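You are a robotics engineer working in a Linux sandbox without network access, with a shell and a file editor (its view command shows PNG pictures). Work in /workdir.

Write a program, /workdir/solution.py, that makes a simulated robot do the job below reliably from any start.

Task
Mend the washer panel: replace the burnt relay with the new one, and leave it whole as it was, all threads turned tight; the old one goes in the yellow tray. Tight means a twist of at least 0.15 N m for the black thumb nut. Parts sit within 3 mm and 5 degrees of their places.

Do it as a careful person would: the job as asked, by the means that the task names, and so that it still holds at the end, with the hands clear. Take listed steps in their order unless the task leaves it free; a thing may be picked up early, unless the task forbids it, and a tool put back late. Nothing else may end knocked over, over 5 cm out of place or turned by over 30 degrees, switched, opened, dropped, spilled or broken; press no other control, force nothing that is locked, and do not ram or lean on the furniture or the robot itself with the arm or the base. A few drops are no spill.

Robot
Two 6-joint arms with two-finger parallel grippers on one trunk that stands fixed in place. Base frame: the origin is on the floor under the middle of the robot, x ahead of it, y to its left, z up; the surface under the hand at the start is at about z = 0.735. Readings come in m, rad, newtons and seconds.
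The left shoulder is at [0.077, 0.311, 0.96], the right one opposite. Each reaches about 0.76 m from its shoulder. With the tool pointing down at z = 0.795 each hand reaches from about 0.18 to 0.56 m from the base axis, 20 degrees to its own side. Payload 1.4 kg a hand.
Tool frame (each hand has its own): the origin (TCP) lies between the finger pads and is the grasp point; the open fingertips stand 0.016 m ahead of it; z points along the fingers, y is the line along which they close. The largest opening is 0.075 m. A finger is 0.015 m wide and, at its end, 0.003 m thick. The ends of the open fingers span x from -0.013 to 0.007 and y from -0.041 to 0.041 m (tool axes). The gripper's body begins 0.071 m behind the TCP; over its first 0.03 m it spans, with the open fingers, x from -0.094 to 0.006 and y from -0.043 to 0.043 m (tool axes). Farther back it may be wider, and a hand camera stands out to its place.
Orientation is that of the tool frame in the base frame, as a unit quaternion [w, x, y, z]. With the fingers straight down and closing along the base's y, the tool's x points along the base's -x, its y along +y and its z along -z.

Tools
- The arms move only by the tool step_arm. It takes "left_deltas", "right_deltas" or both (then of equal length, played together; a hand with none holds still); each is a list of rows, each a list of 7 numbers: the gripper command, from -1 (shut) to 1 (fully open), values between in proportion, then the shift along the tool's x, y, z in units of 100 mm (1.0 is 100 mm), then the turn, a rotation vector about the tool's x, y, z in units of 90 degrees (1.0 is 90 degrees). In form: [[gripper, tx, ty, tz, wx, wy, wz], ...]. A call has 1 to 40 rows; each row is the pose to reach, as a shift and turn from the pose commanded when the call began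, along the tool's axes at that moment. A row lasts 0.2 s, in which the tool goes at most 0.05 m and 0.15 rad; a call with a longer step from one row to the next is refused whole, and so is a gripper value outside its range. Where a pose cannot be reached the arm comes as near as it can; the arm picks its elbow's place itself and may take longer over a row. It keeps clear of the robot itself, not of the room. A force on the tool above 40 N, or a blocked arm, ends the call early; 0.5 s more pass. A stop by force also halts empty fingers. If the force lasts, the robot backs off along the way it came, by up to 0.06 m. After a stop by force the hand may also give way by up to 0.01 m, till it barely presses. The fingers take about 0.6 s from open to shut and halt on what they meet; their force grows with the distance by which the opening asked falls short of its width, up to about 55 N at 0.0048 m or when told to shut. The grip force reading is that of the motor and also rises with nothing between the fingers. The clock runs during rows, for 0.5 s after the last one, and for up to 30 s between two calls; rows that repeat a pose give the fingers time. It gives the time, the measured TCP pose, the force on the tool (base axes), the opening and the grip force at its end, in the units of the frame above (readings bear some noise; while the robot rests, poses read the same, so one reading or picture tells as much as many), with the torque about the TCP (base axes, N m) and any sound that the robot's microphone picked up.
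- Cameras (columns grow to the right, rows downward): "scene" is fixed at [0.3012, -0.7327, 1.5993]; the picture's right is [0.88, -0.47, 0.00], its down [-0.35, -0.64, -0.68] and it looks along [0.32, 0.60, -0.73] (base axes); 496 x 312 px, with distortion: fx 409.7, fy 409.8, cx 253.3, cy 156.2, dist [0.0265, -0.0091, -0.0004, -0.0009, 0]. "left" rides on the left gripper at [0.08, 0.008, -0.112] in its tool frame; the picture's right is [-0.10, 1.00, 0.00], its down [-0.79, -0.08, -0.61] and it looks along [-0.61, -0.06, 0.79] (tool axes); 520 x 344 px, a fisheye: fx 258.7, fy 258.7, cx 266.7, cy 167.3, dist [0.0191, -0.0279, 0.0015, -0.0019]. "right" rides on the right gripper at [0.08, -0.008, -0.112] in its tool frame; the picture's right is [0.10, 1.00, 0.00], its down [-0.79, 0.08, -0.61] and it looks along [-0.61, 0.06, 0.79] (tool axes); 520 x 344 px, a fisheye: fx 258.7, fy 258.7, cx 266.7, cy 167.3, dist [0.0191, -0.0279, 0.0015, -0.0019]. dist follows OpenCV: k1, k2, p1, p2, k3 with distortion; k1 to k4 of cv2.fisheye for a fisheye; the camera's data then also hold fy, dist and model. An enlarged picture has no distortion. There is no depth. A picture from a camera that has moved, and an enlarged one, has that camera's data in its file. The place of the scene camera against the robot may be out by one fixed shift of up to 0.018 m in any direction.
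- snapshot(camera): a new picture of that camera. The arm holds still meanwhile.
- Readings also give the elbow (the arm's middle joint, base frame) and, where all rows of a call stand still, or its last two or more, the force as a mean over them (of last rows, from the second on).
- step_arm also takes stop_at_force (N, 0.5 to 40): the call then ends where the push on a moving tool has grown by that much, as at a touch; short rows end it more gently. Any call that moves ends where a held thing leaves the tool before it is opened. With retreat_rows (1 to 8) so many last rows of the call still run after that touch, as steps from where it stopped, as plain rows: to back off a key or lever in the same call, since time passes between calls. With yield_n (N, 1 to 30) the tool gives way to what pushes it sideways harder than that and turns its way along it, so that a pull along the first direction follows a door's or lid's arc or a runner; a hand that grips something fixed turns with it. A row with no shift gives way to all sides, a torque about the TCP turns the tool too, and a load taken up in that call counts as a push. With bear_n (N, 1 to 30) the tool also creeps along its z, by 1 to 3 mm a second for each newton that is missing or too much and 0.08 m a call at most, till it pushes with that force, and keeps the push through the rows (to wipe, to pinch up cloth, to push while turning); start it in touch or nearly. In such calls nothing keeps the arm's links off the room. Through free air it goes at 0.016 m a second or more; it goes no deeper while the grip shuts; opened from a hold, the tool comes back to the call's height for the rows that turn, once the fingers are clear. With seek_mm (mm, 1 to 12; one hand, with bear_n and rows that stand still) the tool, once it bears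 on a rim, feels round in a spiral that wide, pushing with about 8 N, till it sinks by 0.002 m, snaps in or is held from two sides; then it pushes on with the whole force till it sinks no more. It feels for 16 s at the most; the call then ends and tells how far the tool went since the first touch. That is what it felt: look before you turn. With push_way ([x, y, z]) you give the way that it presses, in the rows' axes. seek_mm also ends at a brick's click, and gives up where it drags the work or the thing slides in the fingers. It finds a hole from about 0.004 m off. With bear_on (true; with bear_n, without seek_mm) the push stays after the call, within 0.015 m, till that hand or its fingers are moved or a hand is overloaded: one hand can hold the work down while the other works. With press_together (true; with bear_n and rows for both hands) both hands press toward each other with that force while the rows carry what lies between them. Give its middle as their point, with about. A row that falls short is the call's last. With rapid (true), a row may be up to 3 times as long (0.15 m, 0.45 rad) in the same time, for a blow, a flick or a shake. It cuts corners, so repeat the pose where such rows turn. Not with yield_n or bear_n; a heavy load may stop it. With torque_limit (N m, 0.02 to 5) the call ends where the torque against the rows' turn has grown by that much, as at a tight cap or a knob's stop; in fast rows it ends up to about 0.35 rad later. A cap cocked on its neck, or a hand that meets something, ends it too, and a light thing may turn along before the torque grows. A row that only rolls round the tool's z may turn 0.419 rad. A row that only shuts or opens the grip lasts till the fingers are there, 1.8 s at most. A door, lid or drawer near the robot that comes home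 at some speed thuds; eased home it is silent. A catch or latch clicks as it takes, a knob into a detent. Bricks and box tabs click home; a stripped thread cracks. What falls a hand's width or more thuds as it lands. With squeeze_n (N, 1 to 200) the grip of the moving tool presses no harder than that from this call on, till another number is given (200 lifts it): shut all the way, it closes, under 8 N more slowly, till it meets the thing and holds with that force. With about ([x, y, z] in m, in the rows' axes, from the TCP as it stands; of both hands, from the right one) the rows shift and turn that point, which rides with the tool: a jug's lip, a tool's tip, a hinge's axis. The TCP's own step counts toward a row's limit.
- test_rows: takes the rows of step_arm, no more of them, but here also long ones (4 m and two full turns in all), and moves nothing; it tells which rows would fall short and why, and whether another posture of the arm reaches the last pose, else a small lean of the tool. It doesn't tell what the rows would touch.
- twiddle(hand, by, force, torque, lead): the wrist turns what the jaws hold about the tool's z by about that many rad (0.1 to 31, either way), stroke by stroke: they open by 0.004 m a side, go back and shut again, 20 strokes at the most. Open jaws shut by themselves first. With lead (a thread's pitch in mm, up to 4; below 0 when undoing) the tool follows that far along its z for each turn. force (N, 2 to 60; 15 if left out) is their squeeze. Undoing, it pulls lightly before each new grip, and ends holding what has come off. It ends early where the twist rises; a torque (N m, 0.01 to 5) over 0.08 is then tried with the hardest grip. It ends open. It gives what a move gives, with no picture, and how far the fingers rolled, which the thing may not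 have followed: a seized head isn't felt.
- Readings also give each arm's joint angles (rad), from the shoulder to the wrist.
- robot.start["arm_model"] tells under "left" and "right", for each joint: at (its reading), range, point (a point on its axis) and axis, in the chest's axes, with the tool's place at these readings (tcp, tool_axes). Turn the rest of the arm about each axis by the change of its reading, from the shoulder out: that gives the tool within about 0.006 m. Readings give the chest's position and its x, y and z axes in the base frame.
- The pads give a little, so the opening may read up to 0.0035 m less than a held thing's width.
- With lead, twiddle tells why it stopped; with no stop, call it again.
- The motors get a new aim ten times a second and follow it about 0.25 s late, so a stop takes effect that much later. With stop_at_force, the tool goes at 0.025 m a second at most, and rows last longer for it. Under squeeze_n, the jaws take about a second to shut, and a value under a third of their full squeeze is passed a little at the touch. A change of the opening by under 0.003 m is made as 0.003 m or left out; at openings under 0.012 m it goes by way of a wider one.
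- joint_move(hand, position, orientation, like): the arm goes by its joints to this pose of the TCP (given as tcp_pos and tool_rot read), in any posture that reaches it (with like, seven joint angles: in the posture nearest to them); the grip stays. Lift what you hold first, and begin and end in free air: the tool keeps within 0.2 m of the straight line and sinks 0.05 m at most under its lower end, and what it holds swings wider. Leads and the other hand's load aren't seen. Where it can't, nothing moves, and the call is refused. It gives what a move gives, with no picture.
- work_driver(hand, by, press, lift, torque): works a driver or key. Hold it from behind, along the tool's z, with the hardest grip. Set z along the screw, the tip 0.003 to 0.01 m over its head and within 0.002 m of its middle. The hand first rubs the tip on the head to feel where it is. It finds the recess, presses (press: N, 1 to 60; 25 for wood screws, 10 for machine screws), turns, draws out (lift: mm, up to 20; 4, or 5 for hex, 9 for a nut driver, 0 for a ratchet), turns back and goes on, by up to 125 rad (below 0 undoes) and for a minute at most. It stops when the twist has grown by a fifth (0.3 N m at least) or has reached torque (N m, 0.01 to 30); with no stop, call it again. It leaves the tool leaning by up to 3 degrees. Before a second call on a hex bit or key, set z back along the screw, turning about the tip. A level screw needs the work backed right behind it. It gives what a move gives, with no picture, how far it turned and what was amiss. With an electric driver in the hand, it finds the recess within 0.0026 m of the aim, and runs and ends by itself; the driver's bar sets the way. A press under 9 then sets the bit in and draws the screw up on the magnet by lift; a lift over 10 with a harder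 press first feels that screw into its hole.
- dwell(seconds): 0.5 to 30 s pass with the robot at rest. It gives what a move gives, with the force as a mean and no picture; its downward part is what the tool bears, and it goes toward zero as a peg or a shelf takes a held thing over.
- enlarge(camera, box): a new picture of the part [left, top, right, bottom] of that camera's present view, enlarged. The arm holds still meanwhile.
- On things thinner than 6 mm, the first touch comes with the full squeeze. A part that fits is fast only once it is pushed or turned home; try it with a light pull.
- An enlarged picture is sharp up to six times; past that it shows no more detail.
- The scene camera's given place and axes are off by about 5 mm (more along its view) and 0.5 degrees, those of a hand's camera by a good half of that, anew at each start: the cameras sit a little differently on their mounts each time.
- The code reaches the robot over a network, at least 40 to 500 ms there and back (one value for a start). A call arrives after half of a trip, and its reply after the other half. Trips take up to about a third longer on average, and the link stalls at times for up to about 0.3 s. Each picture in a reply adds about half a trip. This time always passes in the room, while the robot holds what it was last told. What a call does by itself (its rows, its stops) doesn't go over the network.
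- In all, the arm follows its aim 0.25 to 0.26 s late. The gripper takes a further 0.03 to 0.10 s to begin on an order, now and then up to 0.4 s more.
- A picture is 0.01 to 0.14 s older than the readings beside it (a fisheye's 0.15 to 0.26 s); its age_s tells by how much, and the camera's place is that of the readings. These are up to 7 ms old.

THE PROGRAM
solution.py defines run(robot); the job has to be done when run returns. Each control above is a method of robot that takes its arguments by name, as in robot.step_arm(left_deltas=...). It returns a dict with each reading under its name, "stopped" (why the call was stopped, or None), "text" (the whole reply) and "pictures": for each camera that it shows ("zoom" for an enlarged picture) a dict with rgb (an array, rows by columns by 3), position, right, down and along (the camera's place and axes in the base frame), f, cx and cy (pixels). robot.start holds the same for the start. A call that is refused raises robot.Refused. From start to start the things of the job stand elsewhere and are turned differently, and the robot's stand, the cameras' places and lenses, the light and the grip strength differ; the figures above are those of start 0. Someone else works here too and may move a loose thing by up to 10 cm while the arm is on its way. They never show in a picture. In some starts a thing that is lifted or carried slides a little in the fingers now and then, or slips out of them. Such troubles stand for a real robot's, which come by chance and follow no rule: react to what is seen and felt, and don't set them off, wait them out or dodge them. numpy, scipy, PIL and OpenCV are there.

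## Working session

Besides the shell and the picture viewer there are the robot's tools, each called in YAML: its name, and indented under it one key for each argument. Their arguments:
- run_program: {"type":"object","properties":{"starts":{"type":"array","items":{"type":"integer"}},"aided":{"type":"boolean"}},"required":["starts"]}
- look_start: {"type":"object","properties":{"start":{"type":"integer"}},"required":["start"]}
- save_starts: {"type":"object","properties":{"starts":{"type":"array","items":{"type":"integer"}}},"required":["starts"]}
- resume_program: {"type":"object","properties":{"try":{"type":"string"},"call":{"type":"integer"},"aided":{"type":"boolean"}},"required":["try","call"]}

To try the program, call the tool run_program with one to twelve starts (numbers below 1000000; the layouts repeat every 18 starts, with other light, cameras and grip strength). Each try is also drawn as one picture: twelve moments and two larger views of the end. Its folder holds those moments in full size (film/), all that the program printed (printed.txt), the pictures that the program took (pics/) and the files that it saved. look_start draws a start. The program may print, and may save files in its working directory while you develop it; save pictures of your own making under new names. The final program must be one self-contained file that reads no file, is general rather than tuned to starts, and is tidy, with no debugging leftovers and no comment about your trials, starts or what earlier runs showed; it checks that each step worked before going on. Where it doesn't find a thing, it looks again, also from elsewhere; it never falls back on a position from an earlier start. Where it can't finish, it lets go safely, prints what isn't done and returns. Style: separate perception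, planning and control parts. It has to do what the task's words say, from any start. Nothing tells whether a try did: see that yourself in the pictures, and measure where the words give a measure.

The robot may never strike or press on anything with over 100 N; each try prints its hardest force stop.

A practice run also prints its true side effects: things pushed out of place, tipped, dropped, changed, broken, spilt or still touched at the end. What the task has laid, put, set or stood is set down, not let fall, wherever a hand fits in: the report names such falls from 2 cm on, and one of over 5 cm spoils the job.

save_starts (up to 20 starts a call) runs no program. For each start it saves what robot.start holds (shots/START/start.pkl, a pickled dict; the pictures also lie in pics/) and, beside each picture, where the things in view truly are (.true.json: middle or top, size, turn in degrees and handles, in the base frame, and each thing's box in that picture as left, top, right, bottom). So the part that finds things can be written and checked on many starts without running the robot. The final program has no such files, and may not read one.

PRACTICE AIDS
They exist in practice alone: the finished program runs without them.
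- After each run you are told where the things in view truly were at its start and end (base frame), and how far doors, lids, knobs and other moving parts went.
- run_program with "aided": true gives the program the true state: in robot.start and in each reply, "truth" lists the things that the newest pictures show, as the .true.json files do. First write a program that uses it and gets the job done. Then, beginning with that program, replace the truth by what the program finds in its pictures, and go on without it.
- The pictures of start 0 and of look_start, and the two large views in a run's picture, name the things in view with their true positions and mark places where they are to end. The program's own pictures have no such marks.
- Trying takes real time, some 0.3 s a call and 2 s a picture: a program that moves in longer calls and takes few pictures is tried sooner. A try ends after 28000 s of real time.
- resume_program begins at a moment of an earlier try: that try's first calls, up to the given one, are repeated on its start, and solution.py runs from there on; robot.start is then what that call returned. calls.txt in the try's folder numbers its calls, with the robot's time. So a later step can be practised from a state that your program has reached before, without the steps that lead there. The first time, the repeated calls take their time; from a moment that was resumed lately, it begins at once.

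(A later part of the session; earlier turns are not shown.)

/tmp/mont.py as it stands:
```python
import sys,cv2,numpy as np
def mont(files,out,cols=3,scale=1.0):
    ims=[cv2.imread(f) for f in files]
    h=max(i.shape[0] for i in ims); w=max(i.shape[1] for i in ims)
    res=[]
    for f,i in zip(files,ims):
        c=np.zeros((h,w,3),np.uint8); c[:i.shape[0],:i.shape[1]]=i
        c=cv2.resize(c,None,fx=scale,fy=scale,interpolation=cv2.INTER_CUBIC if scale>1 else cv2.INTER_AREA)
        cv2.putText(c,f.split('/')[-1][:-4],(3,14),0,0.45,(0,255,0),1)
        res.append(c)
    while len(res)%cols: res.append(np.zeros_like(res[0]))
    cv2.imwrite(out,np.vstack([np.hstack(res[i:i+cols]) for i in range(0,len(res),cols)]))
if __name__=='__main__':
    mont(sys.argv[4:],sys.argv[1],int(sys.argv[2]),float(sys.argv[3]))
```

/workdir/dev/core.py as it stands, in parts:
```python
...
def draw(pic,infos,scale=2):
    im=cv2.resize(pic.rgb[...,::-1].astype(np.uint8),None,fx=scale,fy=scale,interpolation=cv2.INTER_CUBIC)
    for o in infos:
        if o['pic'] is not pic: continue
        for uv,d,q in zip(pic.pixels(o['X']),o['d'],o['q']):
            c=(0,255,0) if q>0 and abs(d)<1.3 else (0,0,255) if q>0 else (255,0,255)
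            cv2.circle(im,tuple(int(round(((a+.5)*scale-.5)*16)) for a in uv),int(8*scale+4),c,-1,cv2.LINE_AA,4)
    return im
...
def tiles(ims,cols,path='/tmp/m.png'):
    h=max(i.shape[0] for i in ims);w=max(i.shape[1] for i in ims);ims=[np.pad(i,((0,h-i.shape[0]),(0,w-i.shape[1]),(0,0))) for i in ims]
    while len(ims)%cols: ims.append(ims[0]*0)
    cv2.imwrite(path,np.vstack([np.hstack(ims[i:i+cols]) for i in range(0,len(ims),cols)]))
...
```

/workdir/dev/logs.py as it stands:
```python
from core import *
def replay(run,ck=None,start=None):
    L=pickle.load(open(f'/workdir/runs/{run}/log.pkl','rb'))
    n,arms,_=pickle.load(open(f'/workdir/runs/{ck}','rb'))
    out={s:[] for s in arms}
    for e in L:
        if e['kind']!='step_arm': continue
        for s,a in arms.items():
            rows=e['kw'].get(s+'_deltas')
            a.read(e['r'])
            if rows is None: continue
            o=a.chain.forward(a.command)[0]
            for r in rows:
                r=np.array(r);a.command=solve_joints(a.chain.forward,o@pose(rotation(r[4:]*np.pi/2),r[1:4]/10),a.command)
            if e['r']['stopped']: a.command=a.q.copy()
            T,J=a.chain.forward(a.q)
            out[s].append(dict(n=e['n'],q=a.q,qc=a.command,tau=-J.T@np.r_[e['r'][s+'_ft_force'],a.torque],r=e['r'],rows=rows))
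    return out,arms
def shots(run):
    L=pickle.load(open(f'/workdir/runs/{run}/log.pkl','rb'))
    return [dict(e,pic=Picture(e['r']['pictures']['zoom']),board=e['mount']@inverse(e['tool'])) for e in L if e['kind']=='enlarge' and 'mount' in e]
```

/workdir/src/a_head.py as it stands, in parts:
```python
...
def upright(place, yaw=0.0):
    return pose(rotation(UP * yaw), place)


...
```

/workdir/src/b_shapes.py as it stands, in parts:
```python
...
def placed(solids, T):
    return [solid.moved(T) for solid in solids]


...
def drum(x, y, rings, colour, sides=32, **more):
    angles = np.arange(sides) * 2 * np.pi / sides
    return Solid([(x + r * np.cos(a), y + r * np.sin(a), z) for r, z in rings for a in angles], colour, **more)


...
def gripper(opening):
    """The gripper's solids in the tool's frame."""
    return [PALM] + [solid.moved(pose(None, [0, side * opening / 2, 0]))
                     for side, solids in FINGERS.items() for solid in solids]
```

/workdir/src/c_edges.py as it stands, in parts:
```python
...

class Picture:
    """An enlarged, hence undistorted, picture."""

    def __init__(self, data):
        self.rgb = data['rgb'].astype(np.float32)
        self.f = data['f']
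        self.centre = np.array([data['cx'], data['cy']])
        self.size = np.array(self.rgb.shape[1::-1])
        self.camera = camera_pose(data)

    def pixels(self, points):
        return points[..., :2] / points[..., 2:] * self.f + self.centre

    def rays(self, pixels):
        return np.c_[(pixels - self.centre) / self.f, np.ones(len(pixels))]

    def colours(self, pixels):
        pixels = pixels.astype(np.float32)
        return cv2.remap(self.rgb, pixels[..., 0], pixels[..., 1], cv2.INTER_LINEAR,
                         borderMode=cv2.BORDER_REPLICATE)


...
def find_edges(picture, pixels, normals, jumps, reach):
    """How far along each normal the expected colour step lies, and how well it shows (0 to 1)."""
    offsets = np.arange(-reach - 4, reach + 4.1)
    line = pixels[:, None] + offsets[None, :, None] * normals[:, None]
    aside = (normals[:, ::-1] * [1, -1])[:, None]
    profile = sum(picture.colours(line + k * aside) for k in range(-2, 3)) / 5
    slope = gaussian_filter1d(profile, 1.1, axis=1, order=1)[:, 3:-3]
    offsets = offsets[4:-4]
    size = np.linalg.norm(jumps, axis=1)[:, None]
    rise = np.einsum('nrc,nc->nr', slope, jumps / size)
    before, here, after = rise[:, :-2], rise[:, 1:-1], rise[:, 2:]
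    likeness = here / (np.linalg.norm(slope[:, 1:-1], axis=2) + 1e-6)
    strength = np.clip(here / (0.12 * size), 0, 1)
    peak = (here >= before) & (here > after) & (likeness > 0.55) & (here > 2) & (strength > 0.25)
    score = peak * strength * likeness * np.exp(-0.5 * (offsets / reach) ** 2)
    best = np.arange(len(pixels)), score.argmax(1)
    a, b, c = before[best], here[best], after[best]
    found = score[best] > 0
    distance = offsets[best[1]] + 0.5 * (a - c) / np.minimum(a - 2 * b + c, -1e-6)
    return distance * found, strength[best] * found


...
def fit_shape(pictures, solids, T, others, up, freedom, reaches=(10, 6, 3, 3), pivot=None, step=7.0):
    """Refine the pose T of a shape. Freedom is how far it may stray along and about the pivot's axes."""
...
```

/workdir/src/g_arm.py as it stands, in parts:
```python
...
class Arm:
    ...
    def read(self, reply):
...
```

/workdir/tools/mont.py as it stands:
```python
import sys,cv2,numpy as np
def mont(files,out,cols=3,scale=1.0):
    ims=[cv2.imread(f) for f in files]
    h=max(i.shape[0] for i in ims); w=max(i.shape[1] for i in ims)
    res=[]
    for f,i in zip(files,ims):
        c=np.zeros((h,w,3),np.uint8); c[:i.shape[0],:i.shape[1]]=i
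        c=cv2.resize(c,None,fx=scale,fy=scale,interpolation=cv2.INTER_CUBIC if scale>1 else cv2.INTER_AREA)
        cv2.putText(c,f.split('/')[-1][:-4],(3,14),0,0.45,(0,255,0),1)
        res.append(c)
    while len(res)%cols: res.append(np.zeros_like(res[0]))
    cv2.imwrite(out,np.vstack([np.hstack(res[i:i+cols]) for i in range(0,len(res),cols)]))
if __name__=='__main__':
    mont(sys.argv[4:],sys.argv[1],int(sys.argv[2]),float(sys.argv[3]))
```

```bash
cd /workdir; cat > dev/ba2.py <<'E'
from logs import *
def group(sh):
    """pictures from the same pose together"""
    G=[]
    for e in sh:
        if G and e['n']==G[-1][-1]['n']+1 and e['kw']['camera']==G[-1][-1]['kw']['camera']: G[-1].append(e)
        else: G.append([e])
    return G
def adjust(build,P,views,prior=1.5,fixed=(),rounds=3,reach=(8,5,4),show=True):
    """views: dicts pics, board, others(view)->solids in camera frame, tag"""
    names=[k for k in P if k not in fixed];N=len(names)+1
    for rd in range(rounds):
        H=np.eye(N)/prior**2;b=np.zeros(N);sh=[]
        cache={}
        for v in views:
            if v['tag'] not in cache:
                S=build(P,v['tag']);cache[v['tag']]=S,[[ (s2.points-s.points)/0.01 for s,s2 in zip(S,build({**P,k:P[k]+0.01},v['tag']))] for k in names]
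            S,D=cache[v['tag']]
            m=fit_shape(v['pics'],S,v['board'],v['others'],v['board'][:3,2],[.003]*3+[.02]*3,reach,v['tool'],step=5)
            v['board']=m.pose;v['dbg']=fit_shape.last;sh.append(round(m.share,2))
            Js=[];As=[];ds=[];ws=[]
            for o in v['dbg']:
                T=o['T'];g=o['g'];X=o['X'];gb=g@T[:3,:3];Xb=(X-T[:3,3])@T[:3,:3];A=np.zeros((len(X),N))
                for i in np.unique(o['own']):
                    j=np.flatnonzero(o['own']==i);s=S[i];ia,ib=s.edges[o['eid'][j],0],s.edges[o['eid'][j],1]
                    t=(np.linalg.norm(Xb[j]-s.points[ia],axis=1)/np.linalg.norm(s.points[ib]-s.points[ia],axis=1))[:,None]
                    for k in range(N-1):
                        d=D[k][i]
                        if np.abs(d).max()>0: A[j,k]=((d[ia]*(1-t)+d[ib]*t)*gb[j]).sum(1)
                A[:,-1]=-np.sign(o['jump'].sum(1))
                Js.append(np.c_[g,np.cross(X,g)]);As.append(A);ds.append(o['d']);ws.append(o['q']/(1+(o['d']/2.5)**2)**2)
            if not Js: continue
            J,A,d,w=np.vstack(Js),np.vstack(As),np.concatenate(ds),np.concatenate(ws)
            Hc=np.linalg.inv(J.T@(J*w[:,None])+np.diag([1e5]*3+[2500]*3));B=A.T@(J*w[:,None])
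            H+=A.T@(A*w[:,None])-B@Hc@B.T;b+=A.T@(w*d)-B@Hc@(J.T@(w*d))
        C=np.linalg.inv(H);x=C@b
        for k,nm in enumerate(names): P[nm]+=x[k]
        if show: print('round',rd,'share',np.mean(sh).round(3),sh if rd==rounds-1 else '')
    print(' '.join(f'{nm}={P[nm]:.2f}({x[k]:+.2f}±{np.sqrt(C[k,k]):.2f})' for k,nm in enumerate(names)),'bias',x[-1].round(2))
E
cat > /tmp/b1.py <<'E'
import sys;sys.path.insert(0,'/workdir/dev')
from ba2 import *
P=dict(hx=0.5,hy=0,hyaw=0,wx=29,wy=135,wz=21,gx=23,gy=115,gz=17,ix=21,iy=113,d0=-1,d1=18,d2=-21,d3=5,dz=42,sx=-14,sh=5,sz=20.5,pr=2,pz=41,postr=6.5,postz=42,posty=122,kx=11,ky=13.5,kc=82,kxc=0,kz=26,
 ox=14,oy=16.5,oz=40,rx=8,ry=10.5,rz=36,studz=57)
def build(p,tag):
    g=type('o',(),p)
    I=[box((-g.wx,g.wx),(-g.wy,g.wy),(9,11),BLACK),
     *[box(((g.wx-2.5)*s,g.wx*s),(-g.wy,g.wy),(9,g.wz),BLACK) for s in(-1,1)],
     *[box((-g.wx,g.wx),((g.wy-2.5)*s,g.wy*s),(9,g.wz),BLACK) for s in(-1,1)],
     box((-g.gx,g.gx),(-g.gy,g.gy),(g.gz-1.6,g.gz),(15,135,75)),box((-g.ix,g.ix),(-g.iy,g.iy),(g.gz,g.gz+.1),(200,198,192)),
     box((g.d0,g.d1),(g.d2,g.d3),(17,g.dz),(52,50,50)),
     *[box((g.sx-g.sh,g.sx+g.sh),(y-g.sh,y+g.sh),(17,g.sz),BLACK) for y in BUTTONS],
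     *[drum(g.sx,y,[(g.pr,20),(g.pr,g.pz)],BLACK,sides=12) for y in BUTTONS],
     *[drum(0,s*g.posty,[(g.postr,11),(g.postr,g.postz)],BLACK,sides=24) for s in(1,-1)],
     *INSIDE[-7:],*PINS]
    if tag=='hood': I+=[box((-g.ox,g.ox),(g.kc-g.oy,g.kc+g.oy),(17,g.oz),(240,165,35))]
    else: I+=[box((g.kxc-g.kx,g.kxc+g.kx),(g.kc-g.ky,g.kc+g.ky),(17,g.kz),(185,175,125))]
    if tag=='relay': I+=[box((g.kxc-g.rx,g.kxc+g.rx),(g.kc-g.ry,g.kc+g.ry),(19,g.rz),(45,38,38))]
    return BOARD+placed(I,upright([g.hx*MM,g.hy*MM,0],g.hyaw*MM*10))
V=[]
for run in('020','021','022'):
    for G in group(shots(run+'_start9')):
        e=G[0];n=e['n']
        if n in(313,317,319,321,329,390,393,413,416,419): continue
        tag='hood' if n<315 else 'relay' if n<380 else 'empty'
        V.append(dict(pics=[x['pic'] for x in G],board=e['board'],tool=e['tool'],others=placed(gripper(e['opening']),e['mount']),tag=tag,n=n))
print([v['n'] for v in V])
adjust(build,P,V,rounds=4,reach=(12,8,5,4))
pickle.dump((P,V),open('/tmp/ba.pkl','wb'))
tiles([draw(p,v['dbg'],1) for v in V if v['n'] in(296,336,358,407) for p in v['pics']],4)
E
time python3 /tmp/b1.py
```

```text
[279, 282, 285, 290, 293, 296, 299, 303, 306, 333, 336, 339, 343, 346, 358, 370, 373, 404, 407, 410]
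round 0 share 0.664 
round 1 share 0.765 
round 2 share 0.817 
round 3 share 0.832 [0.88, 0.87, 0.86, 0.93, 0.9, 0.8, 0.87, 0.94, 0.87, 0.9, 0.82, 0.91, 0.92, 0.87, 0.81, 0.85, 0.84, 0.76, 0.4, 0.65]
hx=0.15(-0.00±0.02) hy=0.12(+0.04±0.02) hyaw=0.28(+0.03±0.01) wx=28.75(-0.00±0.01) wy=135.00(-0.03±0.03) wz=21.23(+0.01±0.03) gx=22.57(-0.03±0.01) gy=115.15(-0.04±0.02) gz=17.11(-0.00±0.02) ix=20.54(-0.02±0.01) iy=112.98(-0.05±0.02) d0=-1.90(+0.03±0.05) d1=17.81(-0.01±0.05) d2=-21.49(-0.00±0.04) d3=5.40(+0.01±0.03) dz=38.68(-0.04±0.06) sx=-15.04(+0.00±0.02) sh=4.48(-0.00±0.01) sz=21.85(-0.00±0.05) pr=2.05(+0.00±0.01) pz=39.56(-0.03±0.05) postr=6.07(-0.01±0.08) postz=39.76(-0.41±0.18) posty=121.89(-0.05±0.09) kx=11.16(+0.02±0.01) ky=13.40(+0.01±0.01) kc=82.25(+0.00±0.02) kxc=0.27(+0.06±0.02) kz=24.23(-0.15±0.04) ox=13.86(-0.01±0.01) oy=16.43(-0.00±0.01) oz=39.84(-0.01±0.03) rx=7.83(+0.01±0.01) ry=10.68(+0.04±0.02) rz=35.48(-0.17±0.05) studz=57.00(+0.00±1.50) bias 0.35
real	0m27.720s
user	0m34.074s
sys	0m0.481s
```

View /tmp/m.png

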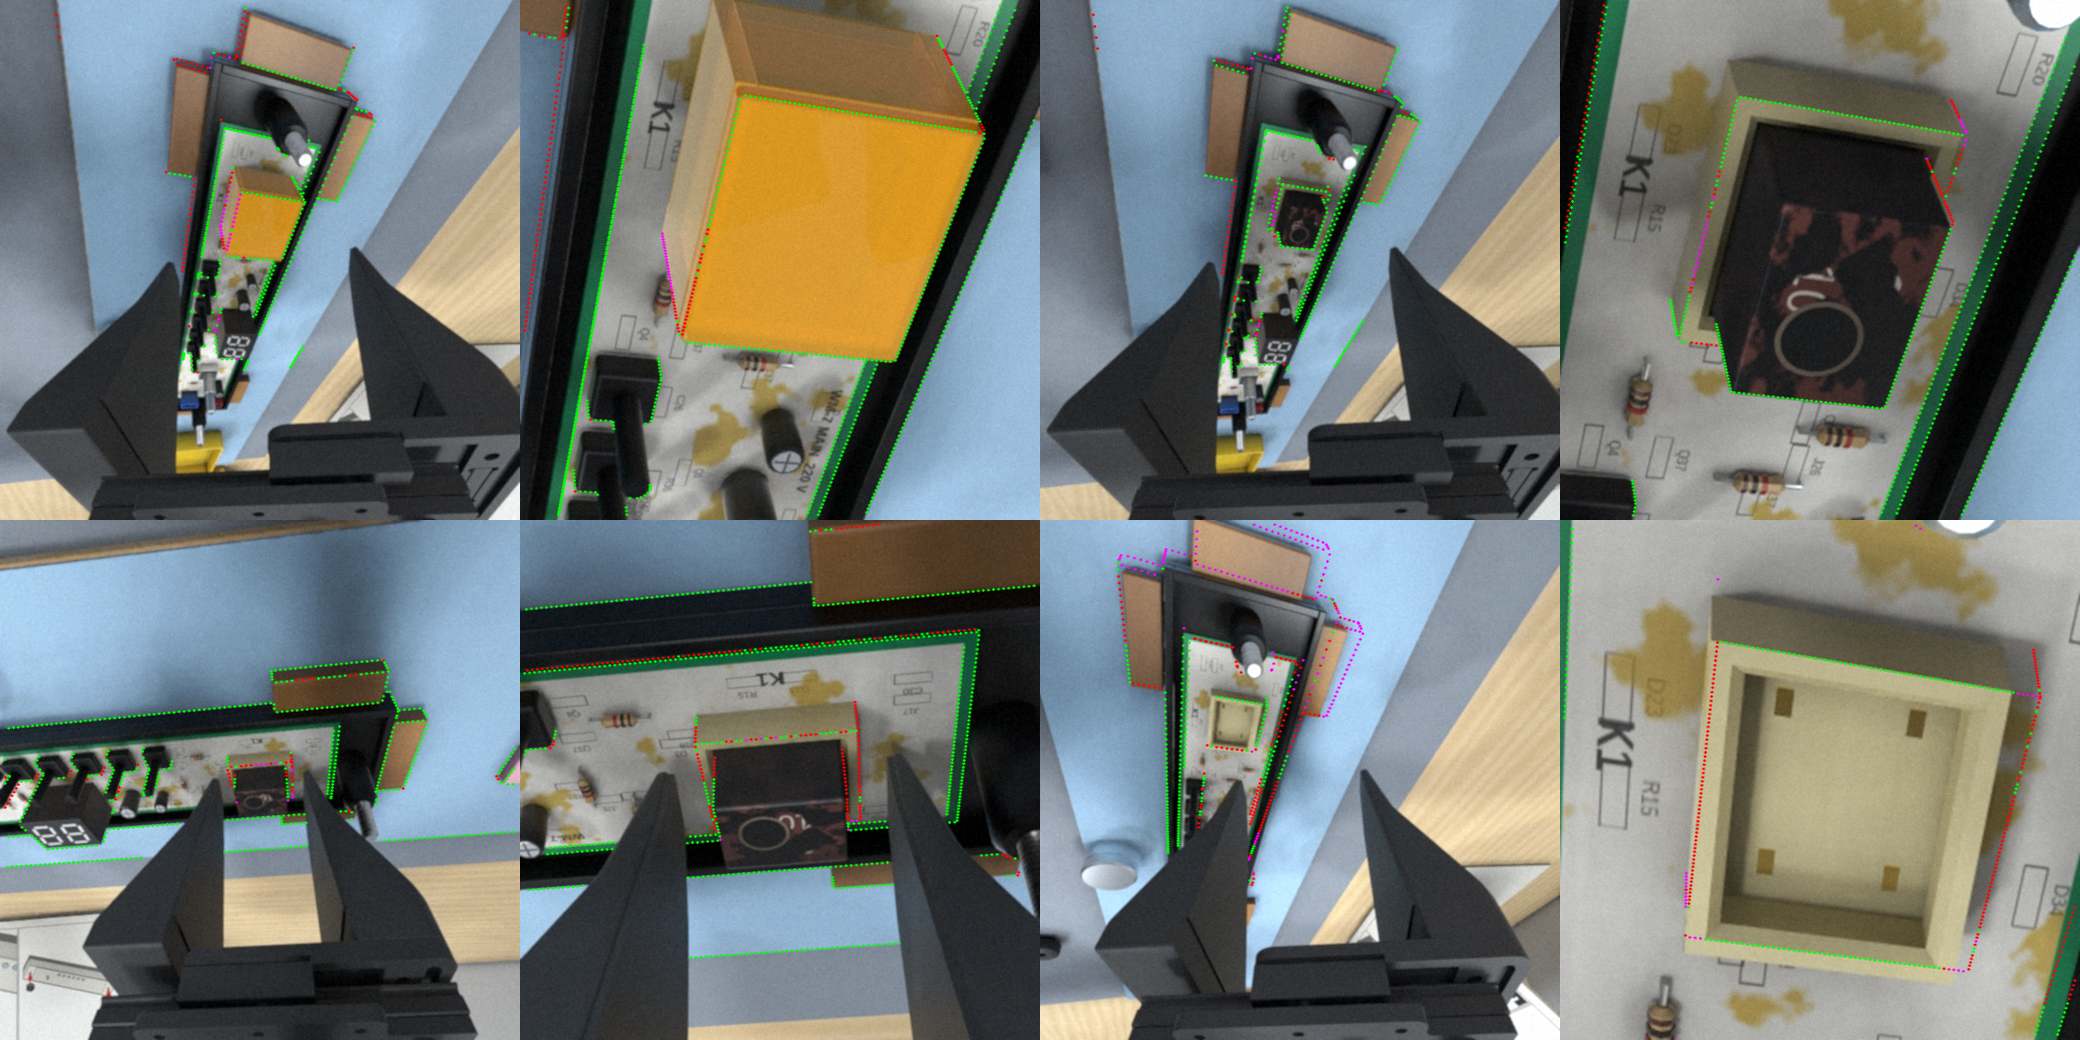

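```bash
cd /workdir; python3 - <<'E'
s=open('/tmp/b1.py').read()
s=s.replace("V=[]\n","P.update(pickle.load(open('/tmp/ba.pkl','rb'))[0]);P.update(kx=10.3,ky=12.8,kc=82,kxc=0,kz=23.5,rx=8,ry=10.5,rz=35,postz=39,postr=6)\nV=[]\n").replace("'/tmp/ba.pkl','wb'","'/tmp/ba2.pkl','wb'").replace("rounds=4,reach=(12,8,5,4)","rounds=4,reach=(8,5,4,3)").replace("(296,336,358,407)","(404,410,358,407)")
s=s.replace("        V.append(dict(pics","        if n in(404,407,410): e['board']=fit_shape([G[0]['pic']],build(P,tag),e['board'],placed(gripper(e['opening']),e['mount']),e['board'][:3,2],[.005]*3+[.03]*3,(12,8,5,4),e['tool']).pose\n        V.append(dict(pics")
open('/tmp/b2.py','w').write(s)
E
python3 /tmp/b2.py
```

```text
[279, 282, 285, 290, 293, 296, 299, 303, 306, 333, 336, 339, 343, 346, 358, 370, 373, 404, 407, 410]
round 0 share 0.824 
round 1 share 0.838 
round 2 share 0.838 
round 3 share 0.835 [0.88, 0.87, 0.86, 0.92, 0.91, 0.78, 0.87, 0.94, 0.89, 0.87, 0.8, 0.85, 0.91, 0.89, 0.82, 0.85, 0.83, 0.66, 0.71, 0.59]
hx=0.22(-0.00±0.02) hy=0.11(-0.00±0.02) hyaw=0.25(+0.00±0.01) wx=28.82(-0.00±0.01) wy=135.08(+0.00±0.03) wz=21.05(+0.00±0.03) gx=22.58(-0.00±0.01) gy=115.20(-0.00±0.02) gz=17.01(-0.00±0.02) ix=20.55(+0.00±0.01) iy=113.02(+0.00±0.02) d0=-1.97(-0.00±0.04) d1=17.78(+0.00±0.05) d2=-21.48(-0.00±0.03) d3=5.40(+0.00±0.03) dz=38.61(-0.00±0.06) sx=-15.08(+0.00±0.02) sh=4.46(-0.00±0.01) sz=21.83(-0.00±0.04) pr=2.05(+0.00±0.01) pz=39.52(-0.02±0.05) postr=6.25(-0.01±0.08) postz=39.31(-0.15±0.18) posty=122.00(+0.02±0.09) kx=10.74(+0.14±0.01) ky=12.78(+0.02±0.01) kc=82.21(+0.00±0.02) kxc=0.12(+0.09±0.02) kz=23.57(+0.06±0.03) ox=13.87(+0.00±0.01) oy=16.43(+0.00±0.01) oz=39.77(-0.00±0.03) rx=7.87(+0.02±0.01) ry=10.68(+0.05±0.02) rz=35.92(-0.06±0.05) studz=57.00(+0.00±1.50) bias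 0.34
```

View /tmp/m.png

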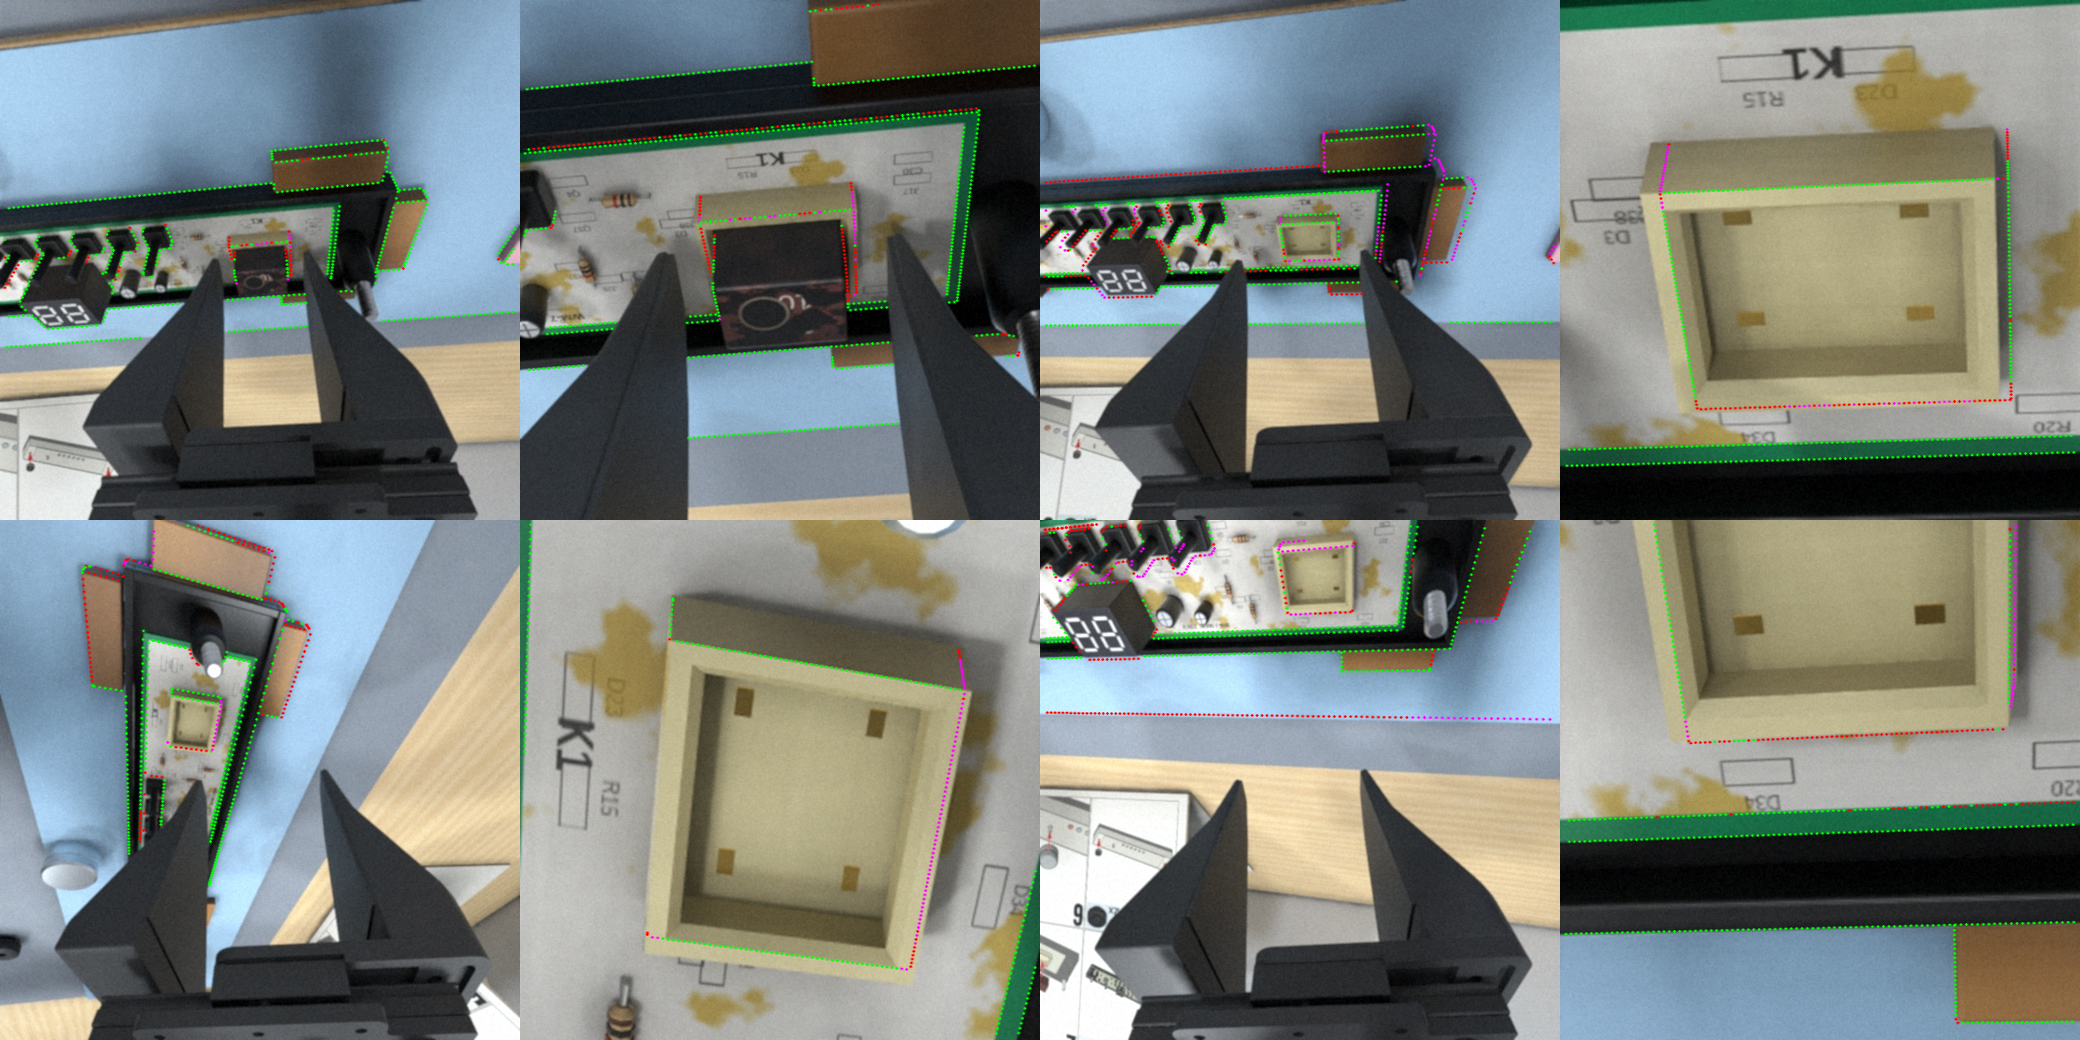

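```bash
cd /workdir; python3 - <<'E'
s=open('src/c_edges.py').read()
s=s.replace('''class Picture:''','''HUE_FIRST = (np.eye(3) - 0.6 / 3).astype(np.float32)      # plays brightness down, and shadows with it


class Picture:''')
s=s.replace("slope = gaussian_filter1d(profile, 1.1, axis=1, order=1)[:, 3:-3]","slope = gaussian_filter1d(profile @ HUE_FIRST, 1.1, axis=1, order=1)[:, 3:-3]\n    jumps = jumps @ HUE_FIRST")
s=s.replace("(here > 2)","(here > 1.2)")
open('src/c_edges.py','w').write(s)
E
python3 /tmp/b2.py
```

```text
[279, 282, 285, 290, 293, 296, 299, 303, 306, 333, 336, 339, 343, 346, 358, 370, 373, 404, 407, 410]
round 0 share 0.836 
round 1 share 0.844 
round 2 share 0.863 
round 3 share 0.882 [0.9, 0.89, 0.85, 0.92, 0.97, 0.83, 0.92, 0.98, 0.9, 0.94, 0.85, 0.92, 0.94, 0.89, 0.87, 0.85, 0.86, 0.85, 0.67, 0.83]
hx=0.09(+0.01±0.02) hy=0.11(+0.00±0.02) hyaw=0.26(+0.01±0.01) wx=28.74(+0.03±0.01) wy=135.00(+0.02±0.03) wz=21.29(-0.06±0.03) gx=22.60(+0.00±0.01) gy=115.19(+0.01±0.02) gz=17.18(-0.04±0.02) ix=20.55(+0.00±0.01) iy=112.98(+0.01±0.02) d0=-1.99(-0.03±0.05) d1=17.80(-0.03±0.05) d2=-21.49(-0.00±0.04) d3=5.40(-0.01±0.03) dz=38.74(-0.02±0.06) sx=-15.07(-0.01±0.02) sh=4.48(-0.00±0.01) sz=21.94(-0.03±0.05) pr=2.05(+0.00±0.01) pz=39.63(-0.05±0.05) postr=6.27(-0.04±0.07) postz=39.39(-0.08±0.17) posty=121.95(-0.05±0.08) kx=10.86(+0.05±0.01) ky=13.37(+0.04±0.01) kc=82.19(+0.00±0.01) kxc=-0.06(-0.03±0.02) kz=24.34(+0.02±0.03) ox=13.90(+0.00±0.01) oy=16.46(+0.00±0.01) oz=39.83(-0.03±0.03) rx=7.81(-0.01±0.01) ry=10.51(-0.02±0.01) rz=35.94(-0.01±0.04) studz=57.00(+0.00±1.50) bias 0.38
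```

View /tmp/m.png

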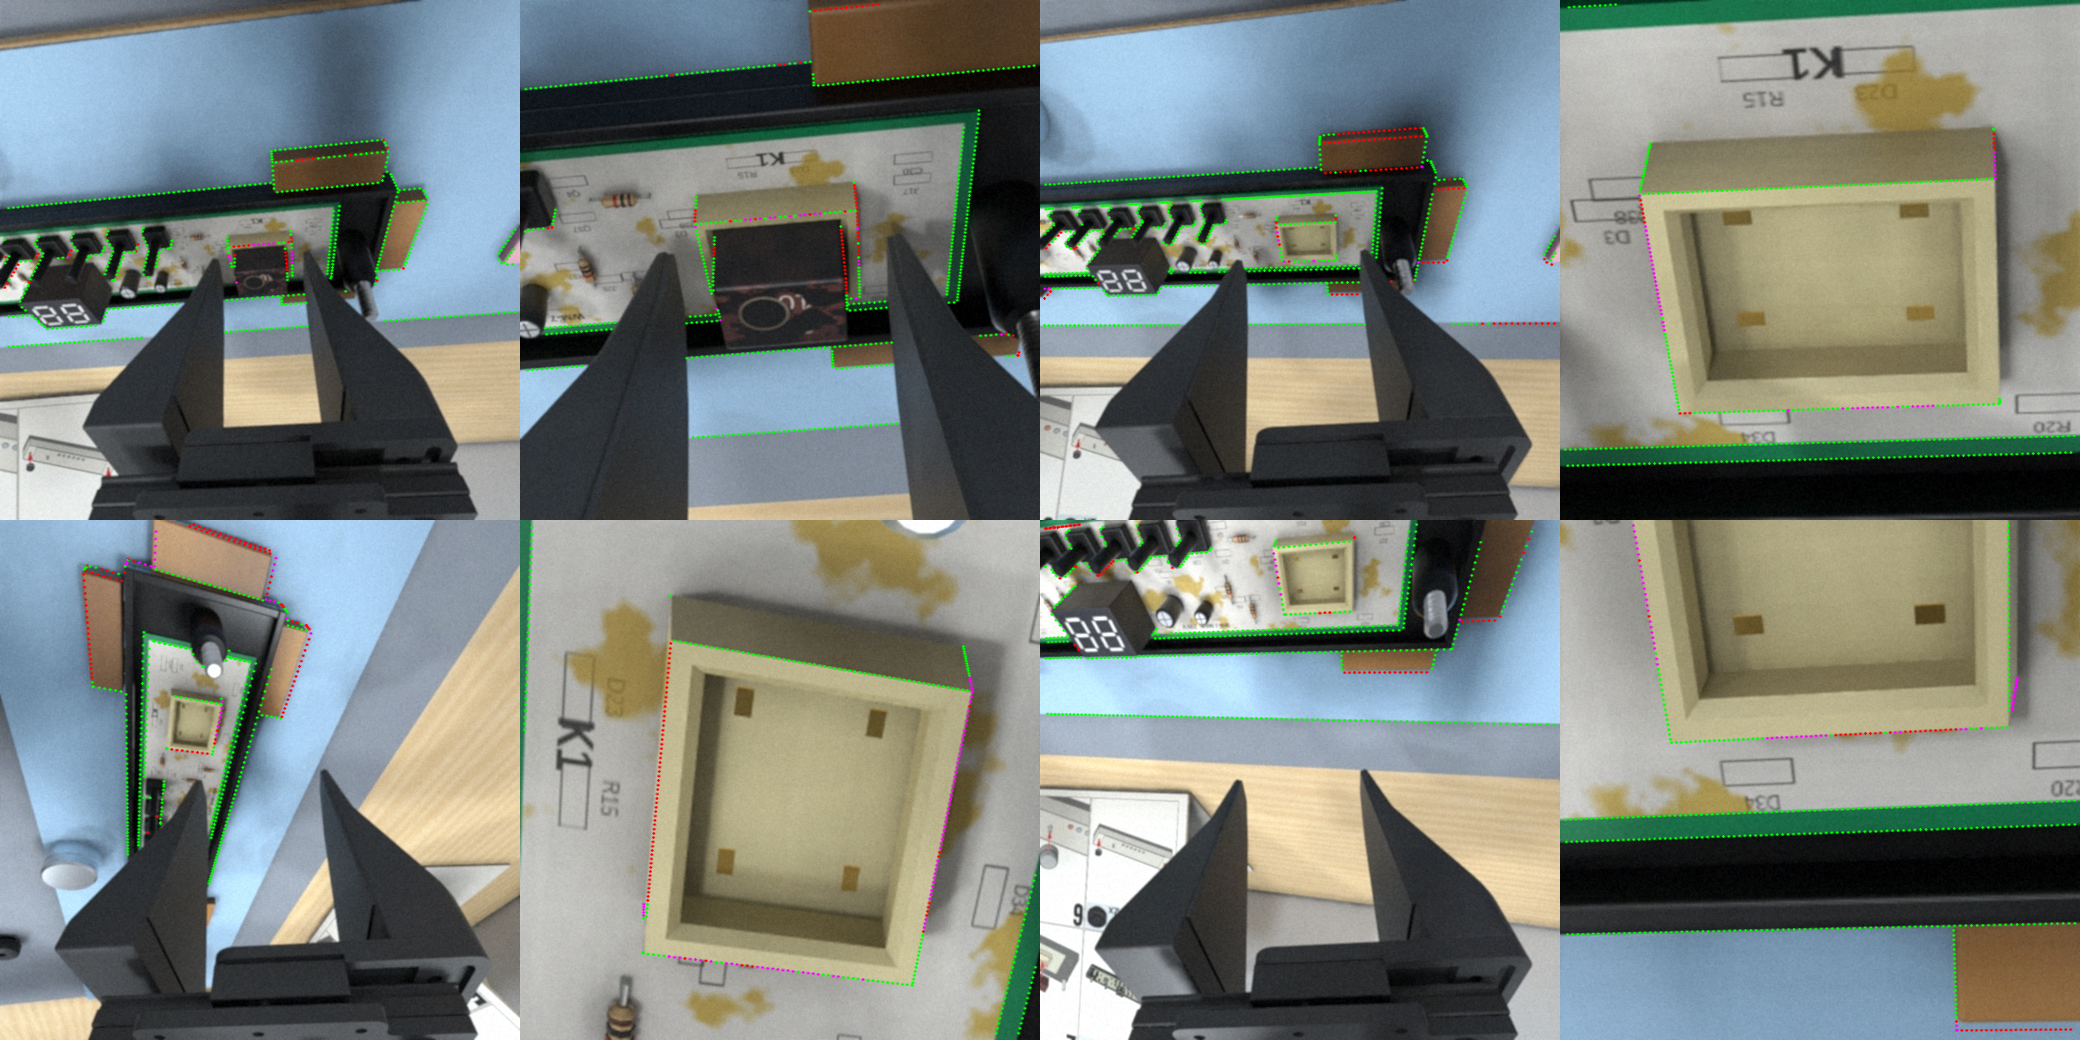

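```bash
cd /workdir; ls runs/017_start9 runs/018_start9; for r in 016 017 018; do echo "=== $r"; cut -c1-200 runs/${r}_start9/printed.txt | head -24; done; ls runs/*/*.py 2>/dev/null
```

```text
runs/017_start9:
calls.txt
ck_nut.pkl
ck_nut6.pkl
film
film.png
log.pkl
pics
printed.txt
solution.py

runs/018_start9:
calls.txt
ck_n11.pkl
ck_n17.pkl
ck_n23.pkl
ck_n5.pkl
film
film.png
log.pkl
pics
printed.txt
solution.py
=== 016
   look right n=941 share=0.88 surprise [ 1.   0.   0.2 -6.5  4.5 -0. ] [0.09 0.1  0.12 1.65 1.31 0.71]
   look right n=1035 share=0.85 surprise [ 0.2 -0.3  0.3 -1.8 -4.1 -1.9] [0.04 0.06 0.08 1.28 0.77 0.6 ]
apart 0.01836290626734026
   look left n=561 share=0.89 surprise [ 0.8 -0.   0.1 -1.9 -7.2 -1.8] [0.25 0.22 0.17 2.34 2.83 0.88]
   look left n=846 share=0.86 surprise [-0.2  0.6 -0.5  0.3 -3.6  0.5] [0.06 0.06 0.08 1.77 1.54 0.7 ]
miss [-0.701  -0.2197 -2.4783 -1.6554 -3.513  -2.4155]
[ 1.1 -0.1 30.5] [ -43.4   52.  -110.8  243.7  132.3    2.9]
open 0.0328 53.2 [-2.1  -0.7   1.14]
4 moved [ 0.  -0.5  1.1  1.   0.4 -1.4] force [-8.56 -2.61 -3.6 ] open 0.0328 helper [ 0.1 -0.1 -0.2] [ 0.49 -0.23 29.89]
8 moved [ 0.2 -0.6  1.8  1.   0.5 -2.7] force [-9.49 -2.9  -7.49] open 0.0328 helper [ 0.1 -0.1 -0.3] [ 0.74  0.43 29.74]
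12 moved [ 0.8 -0.3  2.7  2.2 -1.8 -2.6] force [ -4.55  -1.17 -10.63] open 0.0328 helper [ 0.2 -0.1 -0.3] [ 0.34  0.32 29.7 ]
   [70] step_arm: None {'heard': 'pop'}
14 moved [  6.8   8.9  33.1  64.3 -27.8  -0.7] force [-6.59 -2.45 -9.27] open 0.0316 helper [ 0.2 -0.1 -0.5] [ 0.01  0.28 29.71]
   look right n=687 share=0.86 surprise [-1.1 -0.1 -0.4  2.5 -8.2  1.2] [0.13 0.19 0.15 2.13 1.75 0.76]
== checkpoint pulled at call 75
=== 017
miss [  6.9  -1.3  -8.1  -5.7 -24.1  -1.1]
   look right n=732 share=0.88 surprise [-0.7  1.  -0.6  2.  -6.1  1. ] [0.09 0.15 0.23 1.88 1.27 1.  ]
   look right n=529 share=0.76 surprise [ 0.6  1.   0.4 -6.3 -1.6 -3.9] [0.09 0.11 0.24 2.01 1.17 1.21]
   look right n=601 share=0.76 surprise [-0.4  0.9  0.8 -2.7  3.  -3.8] [0.08 0.08 0.18 1.84 0.93 1.07]
== checkpoint nut at call 98
grip 0.0236 [  -0.1 -121.9   52.6]
  tq [-0.17  0.18 -0.13] [ -5.3 -22.8  17.4 -19.3 -13.8 -26.1]
  tq [-0.14  0.13 -0.12] [ -5.8 -22.8  17.4 -17.8 -14.9 -25.1]
  tq [-0.12  0.12 -0.12] [ -6.  -22.3  16.3 -15.5 -14.5 -18.4]
  tq [-0.16  0.12 -0.1 ] [ -6.5 -22.   16.2 -15.  -15.4 -19.9]
end [   0.5 -121.3   51.8] [-5.2 -1.4  0.9] [-0.05 -0.18 -0.07] [-0.9  2.9 -0.7  2.9  3.4 -5.7]
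[([1.0, 122.0, 52.0], -90.0, 0), ([1.0, -122.0, 52.0], 0.0, 0)]
grip 0.0236 [   0.3 -125.    50.1]
end [  -1.  -121.1   50. ] [-3.5 -1.2  0. ] [-0.06  0.01 -0.07] [ 1.7 -1.3 -1.8  1.1 -5.5 -2.9]
[([1.0, 121.0, 52.0], -90.0, 0), ([0.0, -123.0, 52.0], 90.0, 0)]
grip 0.0238 [  -0.8 -125.5   47.6]
end [  -1.2 -122.4   47.7] [-5.4 -1.3  0.4] [-0.12 -0.13 -0.06] [  1.5  -7.4  -0.7   1.2 -10.4  -2.7]
[([1.0, 121.0, 52.0], -90.0, 0), ([0.0, -123.0, 53.0], 180.0, 0)]
grip 0.0238 [  -2.3 -125.2   47.3]
end [  -1.6 -124.    48.1] [-3.3 -1.9 -0.3] [-0.15 -0.18 -0.08] [  2.7  -7.7   1.7  -5.5 -16.1  -4.7]
[([1.0, 121.0, 52.0], -90.0, 0), ([0.0, -123.0, 53.0], -91.0, 0)]
grip 0.0238 [  -3.3 -124.9   47.1]
end [  -2.4 -124.8   47.2] [-3.7 -1.3 -0.6] [-0.09 -0.09 -0.07] [  3.1  -3.6  -9.1   3.3 -17.6  -2.7]
[([1.0, 121.0, 52.0], -90.0, 0), ([0.0, -123.0, 53.0], -1.0, 0)]
=== 018
   look right n=560 share=0.72 surprise [ 0.2  2.3  0.5 -2.5  0.9  0.5] [0.09 0.1  0.16 2.44 1.38 1.24]
0 [  -0.7 -122.5   52.5] -0.1 [  -1.8 -124.1   49.1] [ 0. -3. -2.  2.  0.  5.] ([1.0, -123.0, 54.0], -152.0, 0) 252.3 13
1 [  -1.7 -122.1   49.6] -0.1 [  -0.1 -122.1   53.2] [-1. -4. -1.  2. -1.  8.] ([0.0, -123.0, 54.0], -32.0, 0) 262.3 27
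2 [  -0.2 -121.5   53.3] -0.05 [  -0.8 -122.5   54.2] [-1. -4. -1.  1. -1. 10.] ([0.0, -123.0, 54.0], 88.0, 0) 272.1 40
3 [  -0.1 -121.4   54.5] -0.1 [  -0.7 -122.1   53.9] [-1. -3. -3.  2. -1. 11.] ([1.0, -122.0, 55.0], -151.0, 0) 282.3 51
4 [  -0.4 -121.3   54. ] -0.1 [   1.5 -121.3   55. ] [-0. -4. -2.  4. -0. 11.] ([1.0, -122.0, 55.0], -31.0, 0) 292.3 62
5 [   0.1 -120.5   55.2] -0.11 [  -0.4 -121.8   54.7] [-0. -3. -4.  5.  1. 11.] ([1.0, -122.0, 55.0], 90.0, 0) 302.0 74
== checkpoint n5 at call 149
6 [  -0.2 -120.9   54.6] -0.09 [   0.8 -121.9   54.2] [-1. -6.  0.  3. -0. 11.] ([1.0, -122.0, 56.0], -149.0, 0) 312.4 86
7 [   0.  -120.2   54.4] -0.11 [  -0.4 -122.4   56.3] [-0. -6. -0.  3. -0. 12.] ([1.0, -122.0, 56.0], -28.0, 0) 322.4 99
8 [  -0.3 -120.5   55.9] -0.09 [  -0.1 -121.2   56.4] [-2. -6.  0.  2. -1. 10.] ([1.0, -122.0, 56.0], 93.0, 0) 332.6 112
9 [  -0.2 -121.3   56.3] -0.11 [  -0.1 -122.5   55.8] [-2. -5. -1.  3. -2. 10.] ([1.0, -122.0, 57.0], -146.0, 0) 342.8 124
10 [  -0.3 -120.7   55.7] -0.08 [  -0.1 -122.4   56.9] [-2. -4. -3.  4. -3. 11.] ([1.0, -122.0, 57.0], -24.0, 0) 352.8 137
11 [  -0.5 -120.8   57. ] -0.09 [   0.4 -122.    57.5] [-1. -5. -1.  3. -3. 10.] ([1.0, -122.0, 57.0], 96.0, 0) 362.7 149
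== checkpoint n11 at call 163
12 [  -0.4 -120.8   57. ] -0.09 [  -0.3 -122.1   56.2] [-1. -5. -2.  4. -2. 10.] ([1.0, -122.0, 58.0], -143.0, 0) 373.2 159
13 [  -0.6 -120.7   56.1] -0.09 [   0.6 -121.1   57.9] [-1. -5. -3.  7.  0. 12.] ([0.0, -122.0, 58.0], -23.0, 0) 383.3 171
14 [  -0.6 -121.5   57.9] -0.07 [  -0.9 -122.5   57.8] [-1. -4. -4.  7. -1. 11.] ([1.0, -122.0, 58.0], 97.0, 0) 393.2 185
15 [  -0.3 -120.7   57.6] -0.09 [   0.3 -121.6   58.3] [-2. -4. -4.  6. -1. 11.] ([1.0, -121.0, 58.0], -143.0, 0) 403.6 199
16 [  -0.  -120.8   57.7] -0.1 [   0.1 -122.    57.5] [-1. -5. -3.  6. -0. 10.] ([1.0, -122.0, 58.0], -24.0, 0) 413.6 211
17 [   0.2 -121.    57.8] -0.05 [  -0.5 -122.8   57.8] [-1. -4. -4.  6. -1. 11.] ([1.0, -122.0, 58.0], 97.0, 0) 423.6 223
== checkpoint n17 at call 177
18 [  -0.4 -120.3   57.5] -0.08 [  -0.4 -121.3   58.2] [-2. -5. -4.  5. -2.  9.] ([1.0, -122.0, 58.0], -141.0, 0) 434.0 236
19 [  -0.3 -121.4   57.9] -0.09 [   0.6 -122.2   58.1] [-1. -6. -2.  4. -1. 12.] ([1.0, -121.0, 58.0], -21.0, 0) 444.0 248
runs/002_start2/solution.py
runs/003_start2/solution.py
runs/004_start1/solution.py
runs/004_start2/solution.py
runs/005_start2/solution.py
runs/006_start9/solution.py
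runs/007_start2/solution.py
runs/008_start9/solution.py
runs/009_start9/solution.py
runs/010_start9/solution.py
runs/011_start9/solution.py
runs/012_start9/solution.py
runs/013_start9/solution.py
runs/014_start9/solution.py
runs/015_start9/solution.py
runs/016_start9/solution.py
runs/017_start9/solution.py
runs/018_start9/solution.py
runs/019_start9/solution.py
runs/020_start9/solution.py
runs/021_start9/solution.py
runs/022_start9/solution.py
```

```bash
cd /workdir; python3 - <<'E'
import pickle,json,glob
import numpy as np
S=pickle.load(open('shots/5/start.pkl','rb'))
print([k for k in S]); print({k:{a:(b.shape if hasattr(b,'shape') else b) for a,b in v.items()} for k,v in S['pictures'].items() if k=='left'})
print(S['arm_model']['left'])
E
python3 tools/mont.py /tmp/m.png 4 0.7 shots/{0,1,2,3,5,7}/pics/*{left,right}.png
```

```text
['stopped', 'text', 'time_s', 'left_tcp_pos', 'left_tool_rot', 'left_ft_force', 'left_torque', 'left_opening', 'left_finger_force', 'left_joint angles', 'left_elbow', 'right_tcp_pos', 'right_tool_rot', 'right_ft_force', 'right_torque', 'right_opening', 'right_finger_force', 'right_joint angles', 'right_elbow', 'chest position', 'chest axes', 'pictures', 'arm_model']
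{'left': {'position': (3,), 'right': (3,), 'down': (3,), 'along': (3,), 'f': 258.7, 'cx': 266.7, 'cy': 167.3, 'fy': 258.7, 'dist': (4,), 'model': 'fisheye', 'age_s': 0.236, 'rgb': (344, 520, 3)}}
{'at': [0.52028, 0.23632, 0.00017, 1.64009, 1.26885, 1.56067, 0.51033], 'range': [[-2.58309, 3.01942], [-1.53589, 2.05949], [0.0, 0.0], [0.03491, 3.05433], [-1.53589, 1.53589], [0.03491, 3.10669], [-2.05949, 2.05949]], 'point': [[0.06, 0.3, -0.0409], [0.0773, 0.29, 0.0], [0.0773, 0.29, 0.0], [0.131, 0.2593, 0.2567], [0.3494, 0.1342, 0.2402], [0.3834, 0.1147, 0.166], [0.3488, 0.1341, 0.1309]], 'axis': [[0.0, 0.0, -1.0], [0.4972, 0.8676, 0.0], [0.0, 0.0, 0.0], [0.4972, 0.8676, 0.0], [0.4972, 0.8676, 0.0], [0.8676, -0.4972, -0.0036], [0.0082, 0.007, 0.9999]], 'slides': [False, False, False, False, False, False, False], 'tcp': [0.3038, 0.1336, 0.0002], 'tool_axes': [[-0.9999, 0.01, 0.0081], [0.0099, 0.9999, -0.0071], [-0.0082, -0.007, -0.9999]]}
```

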